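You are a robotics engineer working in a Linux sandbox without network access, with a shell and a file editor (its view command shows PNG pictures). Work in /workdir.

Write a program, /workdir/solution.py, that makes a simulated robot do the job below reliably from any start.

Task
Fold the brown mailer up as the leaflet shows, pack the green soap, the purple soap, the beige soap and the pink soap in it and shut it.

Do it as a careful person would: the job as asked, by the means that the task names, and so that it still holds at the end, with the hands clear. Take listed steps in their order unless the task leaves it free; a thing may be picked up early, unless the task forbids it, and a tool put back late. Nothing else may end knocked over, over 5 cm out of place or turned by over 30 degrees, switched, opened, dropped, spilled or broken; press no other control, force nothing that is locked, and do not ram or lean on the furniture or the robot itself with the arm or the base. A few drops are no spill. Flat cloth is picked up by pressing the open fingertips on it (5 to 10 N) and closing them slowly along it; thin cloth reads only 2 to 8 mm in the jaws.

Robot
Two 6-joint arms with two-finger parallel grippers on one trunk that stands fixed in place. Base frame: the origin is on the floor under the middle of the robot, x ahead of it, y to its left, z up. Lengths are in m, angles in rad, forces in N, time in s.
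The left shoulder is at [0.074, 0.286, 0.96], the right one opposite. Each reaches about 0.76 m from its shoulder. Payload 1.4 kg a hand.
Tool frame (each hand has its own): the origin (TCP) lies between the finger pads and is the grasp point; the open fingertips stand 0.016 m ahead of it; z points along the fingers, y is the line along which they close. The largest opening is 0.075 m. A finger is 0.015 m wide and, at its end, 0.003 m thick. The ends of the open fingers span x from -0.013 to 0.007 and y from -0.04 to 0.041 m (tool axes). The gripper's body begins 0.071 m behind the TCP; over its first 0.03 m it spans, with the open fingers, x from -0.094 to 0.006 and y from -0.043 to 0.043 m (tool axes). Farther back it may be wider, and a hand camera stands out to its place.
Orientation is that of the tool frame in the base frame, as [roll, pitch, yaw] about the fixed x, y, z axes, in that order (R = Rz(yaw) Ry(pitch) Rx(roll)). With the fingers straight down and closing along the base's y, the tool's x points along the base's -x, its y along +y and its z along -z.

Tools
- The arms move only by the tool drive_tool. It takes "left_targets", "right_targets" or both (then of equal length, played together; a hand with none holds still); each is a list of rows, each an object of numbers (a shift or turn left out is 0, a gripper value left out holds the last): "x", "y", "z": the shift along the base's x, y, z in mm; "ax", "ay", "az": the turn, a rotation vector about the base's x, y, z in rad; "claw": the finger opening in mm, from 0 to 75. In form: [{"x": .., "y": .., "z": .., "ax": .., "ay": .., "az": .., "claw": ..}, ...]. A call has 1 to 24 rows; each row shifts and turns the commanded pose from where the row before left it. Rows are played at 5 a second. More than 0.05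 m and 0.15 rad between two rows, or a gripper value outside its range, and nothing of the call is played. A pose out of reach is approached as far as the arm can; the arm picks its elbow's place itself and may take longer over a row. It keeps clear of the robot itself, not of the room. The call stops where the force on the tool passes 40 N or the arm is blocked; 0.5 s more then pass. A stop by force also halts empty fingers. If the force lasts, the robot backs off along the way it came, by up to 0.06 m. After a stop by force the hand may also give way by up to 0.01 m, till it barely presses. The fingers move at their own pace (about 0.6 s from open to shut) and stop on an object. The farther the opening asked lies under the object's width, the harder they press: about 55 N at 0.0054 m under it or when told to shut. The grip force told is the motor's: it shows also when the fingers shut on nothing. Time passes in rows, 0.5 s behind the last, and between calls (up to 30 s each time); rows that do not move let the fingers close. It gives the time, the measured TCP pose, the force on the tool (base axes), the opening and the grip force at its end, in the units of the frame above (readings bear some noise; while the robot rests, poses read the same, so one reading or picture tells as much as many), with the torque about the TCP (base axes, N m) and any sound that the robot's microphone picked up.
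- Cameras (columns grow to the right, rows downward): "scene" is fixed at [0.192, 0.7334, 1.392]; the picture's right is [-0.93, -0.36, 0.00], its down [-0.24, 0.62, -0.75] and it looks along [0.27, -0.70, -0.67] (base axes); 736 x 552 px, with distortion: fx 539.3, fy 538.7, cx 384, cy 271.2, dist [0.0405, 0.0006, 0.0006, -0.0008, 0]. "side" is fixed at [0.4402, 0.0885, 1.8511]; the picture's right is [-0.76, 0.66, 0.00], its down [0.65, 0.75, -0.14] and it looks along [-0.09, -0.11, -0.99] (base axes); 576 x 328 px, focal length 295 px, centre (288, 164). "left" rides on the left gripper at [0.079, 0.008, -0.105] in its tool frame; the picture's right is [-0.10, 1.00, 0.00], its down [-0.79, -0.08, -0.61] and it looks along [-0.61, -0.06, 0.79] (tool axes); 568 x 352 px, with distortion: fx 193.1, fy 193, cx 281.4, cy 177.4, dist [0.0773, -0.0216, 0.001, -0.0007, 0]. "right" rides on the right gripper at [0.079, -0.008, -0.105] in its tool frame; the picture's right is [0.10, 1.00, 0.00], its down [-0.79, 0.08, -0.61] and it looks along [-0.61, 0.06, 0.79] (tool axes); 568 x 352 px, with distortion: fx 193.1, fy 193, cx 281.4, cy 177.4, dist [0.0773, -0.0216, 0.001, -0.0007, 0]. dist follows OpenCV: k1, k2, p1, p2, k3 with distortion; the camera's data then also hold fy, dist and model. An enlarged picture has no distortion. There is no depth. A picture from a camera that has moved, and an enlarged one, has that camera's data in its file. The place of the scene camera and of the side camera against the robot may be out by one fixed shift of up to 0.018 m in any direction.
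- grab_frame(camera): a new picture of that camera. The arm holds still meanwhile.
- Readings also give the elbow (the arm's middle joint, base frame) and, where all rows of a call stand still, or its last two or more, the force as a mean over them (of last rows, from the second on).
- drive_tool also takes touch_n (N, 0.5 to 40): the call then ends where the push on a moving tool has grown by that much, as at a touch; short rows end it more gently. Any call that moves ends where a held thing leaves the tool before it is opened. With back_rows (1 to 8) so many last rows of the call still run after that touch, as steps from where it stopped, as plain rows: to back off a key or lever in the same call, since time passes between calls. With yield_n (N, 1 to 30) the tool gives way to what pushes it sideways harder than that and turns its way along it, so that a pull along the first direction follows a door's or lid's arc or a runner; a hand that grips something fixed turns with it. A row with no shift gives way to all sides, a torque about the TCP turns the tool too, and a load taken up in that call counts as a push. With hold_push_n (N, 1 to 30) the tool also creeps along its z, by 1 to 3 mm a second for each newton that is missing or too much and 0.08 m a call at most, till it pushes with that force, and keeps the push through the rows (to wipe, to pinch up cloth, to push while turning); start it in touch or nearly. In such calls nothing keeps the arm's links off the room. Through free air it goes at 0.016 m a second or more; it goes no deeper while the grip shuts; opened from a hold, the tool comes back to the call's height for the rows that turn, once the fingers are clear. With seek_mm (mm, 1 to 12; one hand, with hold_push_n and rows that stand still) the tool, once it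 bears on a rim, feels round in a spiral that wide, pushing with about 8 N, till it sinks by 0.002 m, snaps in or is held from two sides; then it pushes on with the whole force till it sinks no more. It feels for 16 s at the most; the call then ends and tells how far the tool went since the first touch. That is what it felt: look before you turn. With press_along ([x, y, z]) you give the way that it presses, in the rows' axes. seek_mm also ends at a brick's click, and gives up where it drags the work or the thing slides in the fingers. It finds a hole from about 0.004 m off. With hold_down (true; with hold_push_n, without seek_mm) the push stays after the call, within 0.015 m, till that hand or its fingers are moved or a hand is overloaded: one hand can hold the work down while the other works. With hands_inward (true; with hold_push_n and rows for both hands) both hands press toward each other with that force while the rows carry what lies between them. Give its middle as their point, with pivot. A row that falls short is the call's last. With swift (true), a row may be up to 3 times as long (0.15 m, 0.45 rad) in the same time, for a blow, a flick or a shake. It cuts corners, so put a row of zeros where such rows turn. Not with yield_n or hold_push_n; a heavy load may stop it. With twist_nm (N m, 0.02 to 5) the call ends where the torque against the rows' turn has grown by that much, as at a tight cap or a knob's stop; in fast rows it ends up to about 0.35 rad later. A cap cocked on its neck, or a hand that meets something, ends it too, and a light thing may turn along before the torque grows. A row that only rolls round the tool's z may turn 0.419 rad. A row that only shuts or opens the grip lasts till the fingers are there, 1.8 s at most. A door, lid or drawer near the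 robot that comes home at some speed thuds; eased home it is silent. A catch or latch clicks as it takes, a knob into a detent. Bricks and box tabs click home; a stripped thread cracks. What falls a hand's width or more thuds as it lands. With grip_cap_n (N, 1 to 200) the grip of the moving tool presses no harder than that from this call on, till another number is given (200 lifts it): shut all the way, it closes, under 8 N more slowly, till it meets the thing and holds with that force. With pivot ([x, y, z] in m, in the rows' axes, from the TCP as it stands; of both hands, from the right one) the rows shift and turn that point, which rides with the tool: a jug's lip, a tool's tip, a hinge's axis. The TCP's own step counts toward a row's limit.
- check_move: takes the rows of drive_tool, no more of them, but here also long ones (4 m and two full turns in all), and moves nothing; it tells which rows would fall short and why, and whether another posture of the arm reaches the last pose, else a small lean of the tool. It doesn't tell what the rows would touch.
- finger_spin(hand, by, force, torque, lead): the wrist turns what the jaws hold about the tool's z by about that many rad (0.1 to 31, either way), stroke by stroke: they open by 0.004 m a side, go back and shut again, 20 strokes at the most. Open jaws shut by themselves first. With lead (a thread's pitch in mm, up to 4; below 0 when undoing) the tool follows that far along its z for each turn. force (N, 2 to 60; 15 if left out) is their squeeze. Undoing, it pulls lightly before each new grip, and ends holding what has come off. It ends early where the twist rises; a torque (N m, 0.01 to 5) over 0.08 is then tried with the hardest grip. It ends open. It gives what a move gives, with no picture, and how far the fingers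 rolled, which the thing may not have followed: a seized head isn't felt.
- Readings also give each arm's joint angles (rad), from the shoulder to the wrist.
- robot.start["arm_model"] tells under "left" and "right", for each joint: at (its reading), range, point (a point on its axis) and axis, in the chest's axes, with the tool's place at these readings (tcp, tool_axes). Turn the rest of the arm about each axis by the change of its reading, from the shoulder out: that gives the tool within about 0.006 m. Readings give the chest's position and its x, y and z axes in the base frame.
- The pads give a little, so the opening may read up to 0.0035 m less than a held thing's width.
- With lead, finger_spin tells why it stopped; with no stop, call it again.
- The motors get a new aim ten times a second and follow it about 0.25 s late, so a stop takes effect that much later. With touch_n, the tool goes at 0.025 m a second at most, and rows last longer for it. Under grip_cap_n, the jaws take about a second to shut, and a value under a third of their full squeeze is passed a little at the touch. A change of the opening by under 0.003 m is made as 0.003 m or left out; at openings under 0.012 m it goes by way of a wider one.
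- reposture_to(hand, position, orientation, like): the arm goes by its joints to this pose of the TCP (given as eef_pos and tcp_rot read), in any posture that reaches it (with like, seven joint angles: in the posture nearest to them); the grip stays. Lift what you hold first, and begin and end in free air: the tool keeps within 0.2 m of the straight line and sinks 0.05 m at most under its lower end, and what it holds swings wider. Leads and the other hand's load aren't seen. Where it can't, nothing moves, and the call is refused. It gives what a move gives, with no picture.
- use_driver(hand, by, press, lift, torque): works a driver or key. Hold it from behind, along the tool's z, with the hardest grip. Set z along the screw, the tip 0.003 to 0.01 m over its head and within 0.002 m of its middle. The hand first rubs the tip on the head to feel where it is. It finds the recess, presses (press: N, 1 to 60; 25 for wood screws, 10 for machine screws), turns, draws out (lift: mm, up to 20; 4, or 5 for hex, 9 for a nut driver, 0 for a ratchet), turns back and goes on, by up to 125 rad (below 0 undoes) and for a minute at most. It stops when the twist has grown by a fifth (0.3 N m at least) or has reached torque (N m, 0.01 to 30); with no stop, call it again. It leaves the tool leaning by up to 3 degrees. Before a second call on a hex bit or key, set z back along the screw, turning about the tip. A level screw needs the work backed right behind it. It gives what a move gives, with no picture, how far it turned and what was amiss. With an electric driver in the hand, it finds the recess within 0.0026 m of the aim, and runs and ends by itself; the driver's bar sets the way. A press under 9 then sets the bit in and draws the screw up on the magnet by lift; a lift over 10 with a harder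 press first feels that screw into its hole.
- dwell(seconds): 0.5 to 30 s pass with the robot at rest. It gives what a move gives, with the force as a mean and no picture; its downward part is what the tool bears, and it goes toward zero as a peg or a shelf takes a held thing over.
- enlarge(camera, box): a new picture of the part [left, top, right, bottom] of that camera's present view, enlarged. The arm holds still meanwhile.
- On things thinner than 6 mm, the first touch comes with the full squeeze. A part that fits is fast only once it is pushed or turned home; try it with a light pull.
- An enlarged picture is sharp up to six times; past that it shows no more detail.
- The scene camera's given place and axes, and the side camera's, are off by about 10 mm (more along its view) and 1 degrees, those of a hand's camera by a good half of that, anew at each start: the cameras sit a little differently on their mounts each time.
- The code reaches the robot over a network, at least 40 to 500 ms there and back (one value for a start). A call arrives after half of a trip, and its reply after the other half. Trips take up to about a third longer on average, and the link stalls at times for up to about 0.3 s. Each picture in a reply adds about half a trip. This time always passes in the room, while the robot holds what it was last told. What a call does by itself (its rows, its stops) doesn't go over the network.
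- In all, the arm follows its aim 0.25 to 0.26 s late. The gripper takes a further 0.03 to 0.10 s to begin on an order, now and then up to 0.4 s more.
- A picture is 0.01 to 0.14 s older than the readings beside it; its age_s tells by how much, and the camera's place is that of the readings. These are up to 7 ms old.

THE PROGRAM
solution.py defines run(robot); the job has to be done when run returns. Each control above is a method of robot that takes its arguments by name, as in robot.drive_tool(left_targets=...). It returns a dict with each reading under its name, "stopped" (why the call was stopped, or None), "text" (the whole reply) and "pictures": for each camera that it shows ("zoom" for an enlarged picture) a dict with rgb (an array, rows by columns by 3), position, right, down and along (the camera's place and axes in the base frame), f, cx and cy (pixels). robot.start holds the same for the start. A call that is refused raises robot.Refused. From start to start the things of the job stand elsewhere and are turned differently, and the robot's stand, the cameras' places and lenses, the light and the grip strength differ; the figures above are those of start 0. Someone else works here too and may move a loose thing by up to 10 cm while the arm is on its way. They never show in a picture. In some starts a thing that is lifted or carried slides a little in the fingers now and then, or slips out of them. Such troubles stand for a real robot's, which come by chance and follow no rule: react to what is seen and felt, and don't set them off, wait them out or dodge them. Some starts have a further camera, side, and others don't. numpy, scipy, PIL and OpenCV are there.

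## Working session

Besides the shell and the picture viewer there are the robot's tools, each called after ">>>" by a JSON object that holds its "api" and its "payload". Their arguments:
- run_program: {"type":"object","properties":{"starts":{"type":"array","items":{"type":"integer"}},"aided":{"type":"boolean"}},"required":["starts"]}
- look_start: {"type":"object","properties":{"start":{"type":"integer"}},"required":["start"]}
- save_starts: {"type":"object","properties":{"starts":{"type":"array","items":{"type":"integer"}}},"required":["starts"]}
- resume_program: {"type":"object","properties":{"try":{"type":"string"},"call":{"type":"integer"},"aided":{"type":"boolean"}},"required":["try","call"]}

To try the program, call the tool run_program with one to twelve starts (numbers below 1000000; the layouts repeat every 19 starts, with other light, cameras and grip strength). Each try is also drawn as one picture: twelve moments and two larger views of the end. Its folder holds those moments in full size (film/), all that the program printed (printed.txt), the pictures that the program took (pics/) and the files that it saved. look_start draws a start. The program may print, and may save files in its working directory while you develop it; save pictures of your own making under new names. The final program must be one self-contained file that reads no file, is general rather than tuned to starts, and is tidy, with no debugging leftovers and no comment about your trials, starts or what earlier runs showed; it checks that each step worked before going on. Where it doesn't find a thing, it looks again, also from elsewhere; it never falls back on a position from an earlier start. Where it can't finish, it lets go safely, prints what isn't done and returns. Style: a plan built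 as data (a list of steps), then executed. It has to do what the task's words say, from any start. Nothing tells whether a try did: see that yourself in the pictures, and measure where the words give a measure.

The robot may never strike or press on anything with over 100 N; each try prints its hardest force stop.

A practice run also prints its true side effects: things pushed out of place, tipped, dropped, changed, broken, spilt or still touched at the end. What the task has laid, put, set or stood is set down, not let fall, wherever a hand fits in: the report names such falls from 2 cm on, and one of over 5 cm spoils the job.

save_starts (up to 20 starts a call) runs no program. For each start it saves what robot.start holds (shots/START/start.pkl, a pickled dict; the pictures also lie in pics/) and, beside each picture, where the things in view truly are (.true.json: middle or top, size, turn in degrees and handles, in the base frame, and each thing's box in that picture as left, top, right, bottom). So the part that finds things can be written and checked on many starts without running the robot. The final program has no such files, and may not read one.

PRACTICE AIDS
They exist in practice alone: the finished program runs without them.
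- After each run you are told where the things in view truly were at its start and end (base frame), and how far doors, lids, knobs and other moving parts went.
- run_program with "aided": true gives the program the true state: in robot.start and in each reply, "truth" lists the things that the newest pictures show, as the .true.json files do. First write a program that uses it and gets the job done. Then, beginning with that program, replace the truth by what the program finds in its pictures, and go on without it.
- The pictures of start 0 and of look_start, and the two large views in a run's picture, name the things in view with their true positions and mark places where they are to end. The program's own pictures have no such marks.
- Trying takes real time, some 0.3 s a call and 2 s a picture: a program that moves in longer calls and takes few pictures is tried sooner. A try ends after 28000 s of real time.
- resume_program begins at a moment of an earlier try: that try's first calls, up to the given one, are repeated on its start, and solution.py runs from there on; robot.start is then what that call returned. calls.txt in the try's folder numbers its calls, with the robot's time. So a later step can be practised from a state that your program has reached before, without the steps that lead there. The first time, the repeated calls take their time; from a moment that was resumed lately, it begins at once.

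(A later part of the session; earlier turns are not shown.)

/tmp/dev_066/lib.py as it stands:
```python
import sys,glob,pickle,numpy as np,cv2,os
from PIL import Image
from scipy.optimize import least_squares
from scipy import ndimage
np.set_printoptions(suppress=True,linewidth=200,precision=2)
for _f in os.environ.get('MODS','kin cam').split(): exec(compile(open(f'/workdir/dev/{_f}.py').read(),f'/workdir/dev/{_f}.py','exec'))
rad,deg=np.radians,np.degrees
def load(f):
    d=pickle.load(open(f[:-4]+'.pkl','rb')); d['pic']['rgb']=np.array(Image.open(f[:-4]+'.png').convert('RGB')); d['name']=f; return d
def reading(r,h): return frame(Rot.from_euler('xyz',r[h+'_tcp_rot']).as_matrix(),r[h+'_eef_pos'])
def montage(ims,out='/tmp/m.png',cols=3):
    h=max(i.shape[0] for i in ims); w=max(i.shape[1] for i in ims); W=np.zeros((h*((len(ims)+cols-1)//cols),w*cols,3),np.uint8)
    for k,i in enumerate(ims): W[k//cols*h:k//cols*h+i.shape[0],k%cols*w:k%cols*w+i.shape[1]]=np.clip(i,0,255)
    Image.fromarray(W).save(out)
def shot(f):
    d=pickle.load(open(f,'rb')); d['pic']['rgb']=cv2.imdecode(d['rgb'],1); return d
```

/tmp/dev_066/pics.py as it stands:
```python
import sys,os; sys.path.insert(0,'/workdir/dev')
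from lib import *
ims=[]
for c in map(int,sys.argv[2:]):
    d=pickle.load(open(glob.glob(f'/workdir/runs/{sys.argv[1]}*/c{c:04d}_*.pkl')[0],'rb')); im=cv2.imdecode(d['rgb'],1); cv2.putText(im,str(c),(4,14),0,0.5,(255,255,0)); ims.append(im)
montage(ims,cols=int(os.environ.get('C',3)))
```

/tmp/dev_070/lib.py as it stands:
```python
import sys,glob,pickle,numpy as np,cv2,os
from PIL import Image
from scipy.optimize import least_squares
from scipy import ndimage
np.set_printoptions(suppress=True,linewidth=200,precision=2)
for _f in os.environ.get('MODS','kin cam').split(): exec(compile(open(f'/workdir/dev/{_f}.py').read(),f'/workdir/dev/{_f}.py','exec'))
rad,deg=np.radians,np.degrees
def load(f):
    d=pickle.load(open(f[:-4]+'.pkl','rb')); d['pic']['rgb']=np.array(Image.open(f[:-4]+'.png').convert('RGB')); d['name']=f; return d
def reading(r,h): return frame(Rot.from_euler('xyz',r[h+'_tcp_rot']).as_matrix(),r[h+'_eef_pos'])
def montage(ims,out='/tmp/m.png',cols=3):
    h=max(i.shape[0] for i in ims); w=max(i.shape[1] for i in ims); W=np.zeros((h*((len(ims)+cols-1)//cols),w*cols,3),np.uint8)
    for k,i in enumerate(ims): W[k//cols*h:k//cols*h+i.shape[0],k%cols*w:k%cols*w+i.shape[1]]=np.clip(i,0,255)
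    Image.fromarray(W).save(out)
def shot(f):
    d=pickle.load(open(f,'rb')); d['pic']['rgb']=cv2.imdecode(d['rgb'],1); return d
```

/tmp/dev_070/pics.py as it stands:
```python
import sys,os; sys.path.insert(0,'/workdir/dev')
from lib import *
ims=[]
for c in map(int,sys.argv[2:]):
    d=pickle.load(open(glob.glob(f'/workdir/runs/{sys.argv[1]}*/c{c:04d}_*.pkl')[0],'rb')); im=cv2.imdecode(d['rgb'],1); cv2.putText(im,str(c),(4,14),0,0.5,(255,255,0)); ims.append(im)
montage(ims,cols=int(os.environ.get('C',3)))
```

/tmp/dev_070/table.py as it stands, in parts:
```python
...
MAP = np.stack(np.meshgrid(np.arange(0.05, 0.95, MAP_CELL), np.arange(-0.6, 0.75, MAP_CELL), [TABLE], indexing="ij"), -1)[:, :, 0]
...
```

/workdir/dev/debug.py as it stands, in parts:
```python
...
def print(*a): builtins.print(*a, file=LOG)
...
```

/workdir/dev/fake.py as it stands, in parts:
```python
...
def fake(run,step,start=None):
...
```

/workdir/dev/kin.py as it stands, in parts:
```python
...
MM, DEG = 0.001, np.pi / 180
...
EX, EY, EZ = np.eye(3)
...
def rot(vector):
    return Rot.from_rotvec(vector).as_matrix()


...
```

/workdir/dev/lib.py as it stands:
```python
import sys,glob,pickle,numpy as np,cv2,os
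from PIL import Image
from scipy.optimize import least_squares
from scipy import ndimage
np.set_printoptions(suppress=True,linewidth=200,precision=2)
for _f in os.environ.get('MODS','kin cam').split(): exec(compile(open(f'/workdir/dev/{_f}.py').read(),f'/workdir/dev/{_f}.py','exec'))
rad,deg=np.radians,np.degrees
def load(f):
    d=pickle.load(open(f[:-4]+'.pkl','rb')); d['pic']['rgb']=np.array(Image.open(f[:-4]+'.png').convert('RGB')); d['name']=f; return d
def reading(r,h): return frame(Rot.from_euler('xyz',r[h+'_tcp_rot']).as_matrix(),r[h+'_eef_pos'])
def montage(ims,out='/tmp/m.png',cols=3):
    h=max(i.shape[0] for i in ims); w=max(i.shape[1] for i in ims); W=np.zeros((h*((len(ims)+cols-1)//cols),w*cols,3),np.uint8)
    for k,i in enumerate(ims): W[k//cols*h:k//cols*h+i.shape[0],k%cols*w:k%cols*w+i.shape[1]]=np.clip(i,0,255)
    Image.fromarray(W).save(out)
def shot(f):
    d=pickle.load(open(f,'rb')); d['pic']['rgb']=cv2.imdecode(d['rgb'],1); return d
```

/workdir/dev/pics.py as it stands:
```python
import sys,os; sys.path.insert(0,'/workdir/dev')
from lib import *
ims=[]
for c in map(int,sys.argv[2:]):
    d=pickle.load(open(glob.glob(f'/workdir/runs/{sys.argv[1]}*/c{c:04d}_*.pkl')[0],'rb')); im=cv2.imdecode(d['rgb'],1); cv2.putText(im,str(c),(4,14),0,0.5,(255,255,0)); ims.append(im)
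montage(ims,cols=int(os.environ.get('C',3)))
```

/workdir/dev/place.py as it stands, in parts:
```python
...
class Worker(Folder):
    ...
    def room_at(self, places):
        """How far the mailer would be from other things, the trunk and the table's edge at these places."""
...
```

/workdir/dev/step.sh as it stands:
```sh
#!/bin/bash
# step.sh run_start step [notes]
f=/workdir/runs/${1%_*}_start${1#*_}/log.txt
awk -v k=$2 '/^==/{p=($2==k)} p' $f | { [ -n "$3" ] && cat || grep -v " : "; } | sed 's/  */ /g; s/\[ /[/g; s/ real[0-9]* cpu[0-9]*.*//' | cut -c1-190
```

```bash
cd /workdir; cat > dev/moved.py <<'E'
import sys,glob,pickle,numpy as np
for d in sorted(glob.glob(f'/workdir/runs/{sys.argv[1]}*')):
    last={}; o=''
    for f in sorted(glob.glob(d+'/c*.pkl')):
        for t in pickle.load(open(f,'rb'))['truth'] or []:
            n=t['name']
            if 'mailer' in n or 'cloth' in n or 'centre' not in t: continue
            if 'soap' in n and 'tray' not in n and len(sys.argv)<3: continue
            p=np.r_[np.array(t['centre'][:2])*1e3,t.get('yaw',0)]
            if n in last and np.abs(p-last[n][0]).max()>3: o+=f" {n.split()[-1] if 'tray' in n else n.split()[0]} c{last[n][1]}-{int(f.split('/')[-1][1:5])}:{np.round(p-last[n][0]).astype(int)}"; last[n]=[p,0]
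            last.setdefault(n,[p,0])[1]=int(f.split('/')[-1][1:5])
    print(d.split('/')[-1],o)
E
python3 dev/moved.py 072; grep -E "^==| at\[|carried" runs/072_start5/log.txt | sed 's/  */ /g; s/ real.*//' | cut -c1-130 | sed -n 8,30p; cat dev/table.py | sed -n 1,60p
```

```text
072_start0 
072_start1 
072_start10 
072_start13 
072_start2 
072_start5  tray c26-136:[ 12 -40  22]
== 3 s4 c111 t234
 c111 carry at[467 178 -85] l s3.0 z[ 1 0 -10] x[-10 0 -1] 
 c125 . carried miss[-4.8 -1.9 -1.3] tip[ 129.4 -128.2 27.6] w2.0 g50 F[ 0 0 -1] M(402,95,1,-85,0)
 c133 pinch at[403 97 -85] l s2.3 z[ 0 3 -10] x[ 0 -10 -3] 
== 3 s5 c152 t333
 c152 bend at[401 107 -86] r s2.9 z[-4 2 -9] x[ 0 -10 -2] | hold l s3.1 z[ 3 -1 -10] x[ 9 -3 3]
== 4 s6 c194 t403
 c194 pinch at[403 106 -86] l s2.7 z[ 0 2 -10] x[ 0 -10 -2] 
== 4 s7 c213 t450
 c213 bend at[401 105 -87] l s3.8 z[ 7 3 -7] x[ 4 -9 0] | hold r s3.0 z[ 1 5 -9] x[-2 -8 -5]
== 5 s8 c254 t520
 c254 held_back_wall at[404 105 -87] l s0.1 z[ 1 -1 -10] x[ 0 -10 1] | hold r s2.9 z[-4 0 -9] x[ 9 0 -4]
== 6 s9 c313 t648
 c313 bend at[412 107 -87] r s3.7 z[-4 0 -9] x[-8 -4 4] | hold l s2.9 z[ 4 1 -9] x[-9 0 -4]
== 7 s10 c359 t730
 c359 bend at[421 106 -87] l s4.0 z[ 5 2 -8] x[ 8 -1 5] | hold r s2.9 z[-4 1 -9] x[ 9 0 -4]
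== 8 s11 c403 t808
 c403 bend at[428 110 -88] r s2.1 z[-5 5 -7] x[7 7 0] | hold l s2.9 z[ 1 1 -10] x[-10 0 -1]
== 9 s12 c458 t922
 c458 carry at[428 110 -87] r s3.0 z[ -1 1 -10] x[10 0 -1] 
 c469 . carried miss[ 2.4 -2.5 -1.5] tip[ 73.5 -33.1 27.3] w2.0 g50 F[-1 1 -1] bw=39(36) M(430,108,0,-67,0)
 c477 roll at[432 109 -67] r s2.9 z[ 0 6 -8] x[ 0 -8 -6] | hold l s1.6 z[ 0 0 -10] x[ 0 -10 0]
== 9 s13 c533 t1081


# ---------------------------------------------------------------- finding the things on the table

MAP_CELL = 5 * MM
MAP = np.stack(np.meshgrid(np.arange(0.05, 0.95, MAP_CELL), np.arange(-0.6, 0.75, MAP_CELL), [TABLE], indexing="ij"), -1)[:, :, 0]
LEAFLET_REACH, LEAFLET_LEAN = 0.21, 0.45
SOAP = np.array([52, 40, 20]) * MM
SOAP_BAND, ON_TRAY = 28 * MM, TABLE + 14 * MM
WHITE, TRAY_TINT = np.array([-0.37, 0]), np.array([-0.07, 0.12])
SOAP_TINTS = {"green soap": (0.18, 0.38), "purple soap": (-0.25, -0.29), "beige soap": (0.25, 0), "pink soap": (0.37, -0.27)}
PALENESS = (0.45, 0.2)
ANYWHERE, NEARBY, IN_HAND = np.array([[16, 16, 0, 0, 0, 900], [8, 8, 3, 0, 0, 100], [2, 7, 7, 200, 30, 30]]) * 1e-3


def box_skin(size, pitch):
    """Points on a box's faces, and the faces' normals there."""
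    ticks = [(np.arange(count) + 0.5) / count - 0.5 for count in np.round(size / pitch).astype(int)]
    faces = [(np.stack(np.meshgrid(*ticks[:i], [side / 2], *ticks[i + 1:]), -1).reshape(-1, 3) * size, side * np.eye(3)[i])
             for i in range(3) for side in (1, -1)]
    return np.vstack([points for points, _ in faces]), np.vstack([normal + 0 * points for points, normal in faces])


SOAP_SKIN, SOAP_NORMALS = box_skin(SOAP, 4 * MM)


def from_above(sight, image):
    """A picture as it would lie on the table, and which cells of that map are in view."""
    uv = sight.view.project(MAP.reshape(-1, 3), sight.camera()).reshape(*MAP.shape[:2], 2)
    return sample(image, uv), sample(sight.hidden, uv) < 0.1


def largest(mask):
    """The cells of the convex hull round the mask's largest patch."""
    count, patches, stats, _ = cv2.connectedComponentsWithStats(cv2.morphologyEx(mask.astype(np.uint8), cv2.MORPH_OPEN, np.ones((2, 2))))
    hull = np.zeros(mask.shape, np.uint8)
    if count > 1:
        cells = np.argwhere(patches == 1 + stats[1:, cv2.CC_STAT_AREA].argmax())
        cv2.fillConvexPoly(hull, cv2.convexHull(np.int32(cells[:, ::-1])), 1)
    return hull > 0


def rim_of(area):
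    return thinned(MAP[area & ~ndimage.binary_erosion(area)], 8 * MM)


def best_cover(gain, inside, yaws):
    """The most gain on the map that a shape, told by the points inside it, can cover, and its x, y and yaw there."""
    around = np.stack(np.meshgrid(*[np.arange(-56, 57) * MAP_CELL] * 2, [0], indexing="ij"), -1)[:, :, 0]
    found = []
    for yaw in yaws:
        covered = cv2.filter2D(np.float32(gain), -1, np.float32(inside(around @ rot(EZ * yaw))), borderType=cv2.BORDER_CONSTANT)
        found.append((covered.max(), *MAP.reshape(-1, 3)[covered.argmax(), :2], yaw))
    return max(found)


def find_blank(sight):
    card, seen = from_above(sight, sight.card)
    return best_cover((2 * card - 1) * seen, lambda points: BLANK.panel_at(points) >= 0, np.arange(-270, 90, 4) * DEG)
```

```bash
cd /workdir; sed -n 60,116p dev/table.py; cat > /tmp/t.py <<'E'
import sys; sys.path.insert(0,'/workdir/dev')
from fake import *
import matplotlib; matplotlib.use('Agg')
E
python3 - <<'E'
import sys; sys.path.insert(0,'/workdir/dev')
from fake import *
for st in (5,10,0,13,2,1):
    b=fake('072',1,st); t=b.true['green soap tray']; c=MAP[b.tray]; R=rot(EZ*t['yaw']*DEG); loc=(c-t['centre'])@R
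    print(st,'tray cells',len(c),'local range',loc.min(0)[:2]/MM,loc.max(0)[:2]/MM)
b=fake('072',4,5); print(b.tracker.place, b.room_at(np.array([b.tracker.place,[0.403,0.097,-85*DEG]]))/MM)
for c in (26,):
    pass
import glob
for f in sorted(glob.glob('runs/072_start5/c*.pkl'))[:40]:
    d=pickle.load(open(f,'rb')); 
    print(f[-14:-8],[ (round(t['centre'][0]*1e3),round(t['centre'][1]*1e3)) for t in d['truth'] if t['name'] in('green soap tray','green soap')],end='; ')
E
```

```text
def find_leaflet(sights, edge):
    """Points on the leaning leaflet, from the straight line at which the table turns white."""
    gain = 0
    for light, seen in (from_above(sight, np.log(sight.view.rgb + 8)) for sight in sights):
        rise = (np.roll(light, -1, 0) - np.roll(light, 1, 0)).min(-1)
        gain += np.clip(rise, 0, 0.2) * ndimage.binary_erosion(seen) * (np.abs(MAP[..., 0] - edge - 0.42) < 0.13)
    _, *foot = best_cover(gain, lambda points: (np.abs(points[..., :2]) < (5 * MM, LEAFLET_REACH)).all(-1), np.arange(-36, 37, 2) * DEG)
    along = np.arange(-LEAFLET_REACH - 0.05, LEAFLET_REACH + 0.05, 0.01)
    return apply(on_table(*foot), [(LEAFLET_LEAN * up, y, up) for up in np.arange(0, 0.3, 0.012) for y in along])


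def find_tray(sights):
    views = [from_above(sight, coloured(sight, TRAY_TINT)) for sight in sights]
    return largest(np.any([(green > 0.6) & seen for green, seen in views], 0))


def coloured(sight, tint, least=0.37):
    """How far each pixel has at least this share of the tint, which is reckoned from white."""
    way = unit(tint)
    along, aside = np.moveaxis((sight.tints - sight.card_tint - WHITE) @ [[way[0], -way[1]], [way[1], way[0]]], -1, 0)
    return np.float32(np.clip(0.5 + np.minimum((along / norm(tint) - least) / 0.2, (0.05 + 0.35 * along - np.abs(aside)) / 0.04), 0, 1))


def fit_soap(sight, name, pose, spread):
    """The pose near this one in which the soap's coloured ends and white band suit the picture, and how well they do."""
    part = np.digitize(SOAP_SKIN[:, 0], [-SOAP_BAND / 2, SOAP_BAND / 2]) - 1
    for least in PALENESS:
        gain = (2 * coloured(sight, SOAP_TINTS[name], least) - 1) * (1 - sight.hidden)
        random, best = np.random.default_rng(0), np.zeros(6)
        for scale in (1, 0.6, 0.4, 0.25, 0.15, 0.1, 0.05):
            tried = best + random.normal(size=(int(100 + 400 * scale), 6)) * spread * scale
            tried[0] = best
            T = np.float32(inv(sight.camera()) @ pose @ frame(rot(tried[:, 3:]), tried[:, :3]))
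            points = apply(T, SOAP_SKIN)
            area = np.maximum(-(apply(frame(T[:, :3, :3]), SOAP_NORMALS) * points).sum(-1), 0) / np.maximum(points[..., 2], 0.02) ** 3
            suits = area * sample(gain, sight.view.pixels(points)) * np.where(part, 1, -0.7)
            i = np.argmax(suits.sum(1) / area.sum(1).mean() - 0.01 * ((tried / np.maximum(spread, 1e-9)) ** 2).sum(1))
            best = tried[i]
        one, band, other = np.bincount(part + 1, suits[i]) / np.maximum(np.bincount(part + 1, area[i]), 1e-9)
        if min(one, other) > 0.3 and band > -0.1:
            return nudge(pose, best), one + band + other + least
    return None, 0


def find_soap(sight, name, known):
    """The soap's pose by this picture, or None: where it was known to be, else at one of the patches of its colour."""
    if known is not None and (pose := fit_soap(sight, name, known, NEARBY)[0]) is not None:
        return pose
    patches = coloured(sight, SOAP_TINTS[name], 0.3) * (1 - sight.hidden) > 0.7
    _, _, stats, middles = cv2.connectedComponentsWithStats(np.uint8(patches))
    places = sight.view.on_level(middles, ON_TRAY, sight.camera())
    areas = stats[:, cv2.CC_STAT_AREA] * (norm(places - sight.camera()[:3, 3]) / sight.view.focal[0]) ** 2
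    seeds = np.nonzero((areas > 1e-4) & (areas < 6e-3) & (norm(places - sight.camera()[:3, 3]) < 0.5))[0]
    found = [fit_soap(sight, name, frame(p=places[i]), ANYWHERE) for i in seeds[np.argsort(np.abs(np.log(areas[seeds] / 1e-3)))][:6]]
    return max(found, key=lambda fit: fit[1], default=(None, 0))[0]
5 tray cells 1283 local range [-87.5 -83.2] [105.6  91.1]Traceback (most recent call last):
  File "<stdin>", line 4, in <module>
KeyError: 'green soap tray'
```

```bash
cd /workdir; python3 - <<'E'
import sys; sys.path.insert(0,'/workdir/dev')
from fake import *
b=fake('072',4,5); print(b.tracker.place, b.room_at(np.array([b.tracker.place,[0.403,0.097,-85*DEG]]))/MM)
import glob
ims=[]
for f in sorted(glob.glob('runs/072_start5/c*.pkl'))[18:42]:
    d=pickle.load(open(f,'rb')); 
    print(f[-14:-8].strip('/_'),[ (round(t['centre'][0]*1e3),round(t['centre'][1]*1e3)) for t in d['truth'] if t['name'] in('green soap tray','green soap')],end='; ')
E
sed -n '/== 1 s1/,/== 3 s5/p' runs/072_start5/log.txt | grep -v " : " | sed 's/  */ /g; s/ real.*//' | cut -c1-130
```

```text
[ 0.5  0.2 -1.5] [4.3 8. ]
c0073 [(427, -162)]; 0074_r [(427, -162)]; c0076 [(427, -162)]; 0083_r [(427, -162)]; 0087_r [(427, -162)]; 0098_r [(427, -162)]; c0110 [(427, -162)]; 0111_r [(427, -162)]; c0115 [(427, -162)]; c0125 [(449, -218)]; c0132 [(449, -218)]; 0133_r [(449, -218)]; c0136 [(449, -218), (487, -181)]; c0146 [(449, -218)]; c0151 [(449, -218)]; 0152_r [(449, -218)]; c0154 [(449, -218)]; 0161_r [(449, -218)]; 0169_r [(449, -218)]; 0182_r [(449, -218)]; c0193 [(449, -218)]; 0194_r [(449, -218)]; c0197 [(449, -218)]; c0207 [(449, -218)]; == 1 s1 c26 t40
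 c26 pinch at[437 175 -94] l s1.6 z[ 5 0 -9] x[-9 0 -5] 
 c28 look l 0.95 d7.3
 c38 . up tip[ 53.5 -65.6 18.1] w51.8 g0 F[ 0 2 -15] fw=0(20)
 c45 survey 0.98 d5.5 fw=20
== 1 s2 c45 t85
 c45 bend at[438 179 -95] r s2.6 z[-4 4 -8] x[ 9 1 -4] | hold l s1.5 z[ 1 -2 -10] x[ 5 -8 3]
 c47 look l 0.95 d2.8
 c55 look r 0.79 d5.1
 c61 . set miss[-2.3 0.6 0.5] tip[ 54.8 -106. 5.5] w0.0 g39 F[-2 3 -3] fw=20(18)
 c74 survey 0.98 d32.4 fw=40 M(458,180,0,-89,0)
== 1 s3 c74 t148
 c74 bend at[459 181 -89] r s3.3 z[-5 5 -7] x[ 8 5 -3] | hold l s2.8 z[ 0 0 -10] x[ 0 -10 0]
 c76 look l 0.91 d1.4
 c83 look r 0.79 d1.2
 c87 . set miss[-0.3 0.1 -0.7] tip[ 55.8 -91.3 11.8] w0.0 g38 F[-1 2 -3]
 c98 . bent holder[ 4.5 -0.8 -0. ] tip[ 58.7 -23.5 17.7] w0.0 g39 F[ -6 11 -14] fw=79(146) rfe=0(-21) lfe=0(-21) M(466,177,0,-85,0
 c111 survey 0.98 d17.8 fw=89 rfe=-12 lfe=0(-13)
== 3 s4 c111 t234
 c111 carry at[467 178 -85] l s3.0 z[ 1 0 -10] x[-10 0 -1] 
 c115 look l 0.95 d1.3
 c125 . carried miss[-4.8 -1.9 -1.3] tip[ 129.4 -128.2 27.6] w2.0 g50 F[ 0 0 -1] M(402,95,1,-85,0)
 c133 survey 0.97 d1.0 lfe=-12(-13)
 c133 pinch at[403 97 -85] l s2.3 z[ 0 3 -10] x[ 0 -10 -3] 
 c136 look l 0.93 d3.9
 c146 . up tip[92.9 72.8 16.2] w50.2 g0 F[ -6 -2 -10] rbe=0(42) M(402,103,0,-86,0)
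 c152 survey 0.97 d13.4 rbe=18(18) M(401,106,0,-86,0)
== 3 s5 c152 t333
```

```bash
cd /workdir; dev/step.sh 072_1 9 | tail -9 | cut -c1-200; grep -n "^ *63[6-9]\|^ *69[0-9]" runs/072_start1/calls.txt | cut -c1-100 | head -14; grep -h " ! c" runs/07[12]*/log.txt | head -12; python3 dev/pics.py 072_start1 633 635 651
```

```text
 c725 survey 0.22 d0.0
 c728 survey 0.31 d0.0
 c732 survey 0.33 d0.0
rolling the right wall in: the mailer can't be made out
 c735 survey 0.24 d0.0
 c738 survey 0.39 d0.0
 c742 survey 0.21 d0.0
rolling the right wall in: the mailer can't be made out
== 9 s18 c742 end
636:636 1037.5 s drive_tool
637:637 1043.0 s drive_tool
638:638 1044.7 s drive_tool
639:639 1045.5 s reposture_to
690:690 1151.5 s grab_frame
691:691 1156.4 s drive_tool
692:692 1156.5 s grab_frame
693:693 1158.8 s drive_tool
694:694 1158.9 s grab_frame
695:695 1163.3 s drive_tool
696:696 1163.4 s grab_frame
697:697 1164.7 s drive_tool
698:698 1170.7 s drive_tool
699:699 1172.9 s drive_tool
   ! c53 left ft [-3.1, 3.2, 30.2] mine [  0.2  -0.7 -29.6]
   ! c54 left ft [-2.8, 2.9, 29.9] mine [  0.2  -0.7 -29.4]
```

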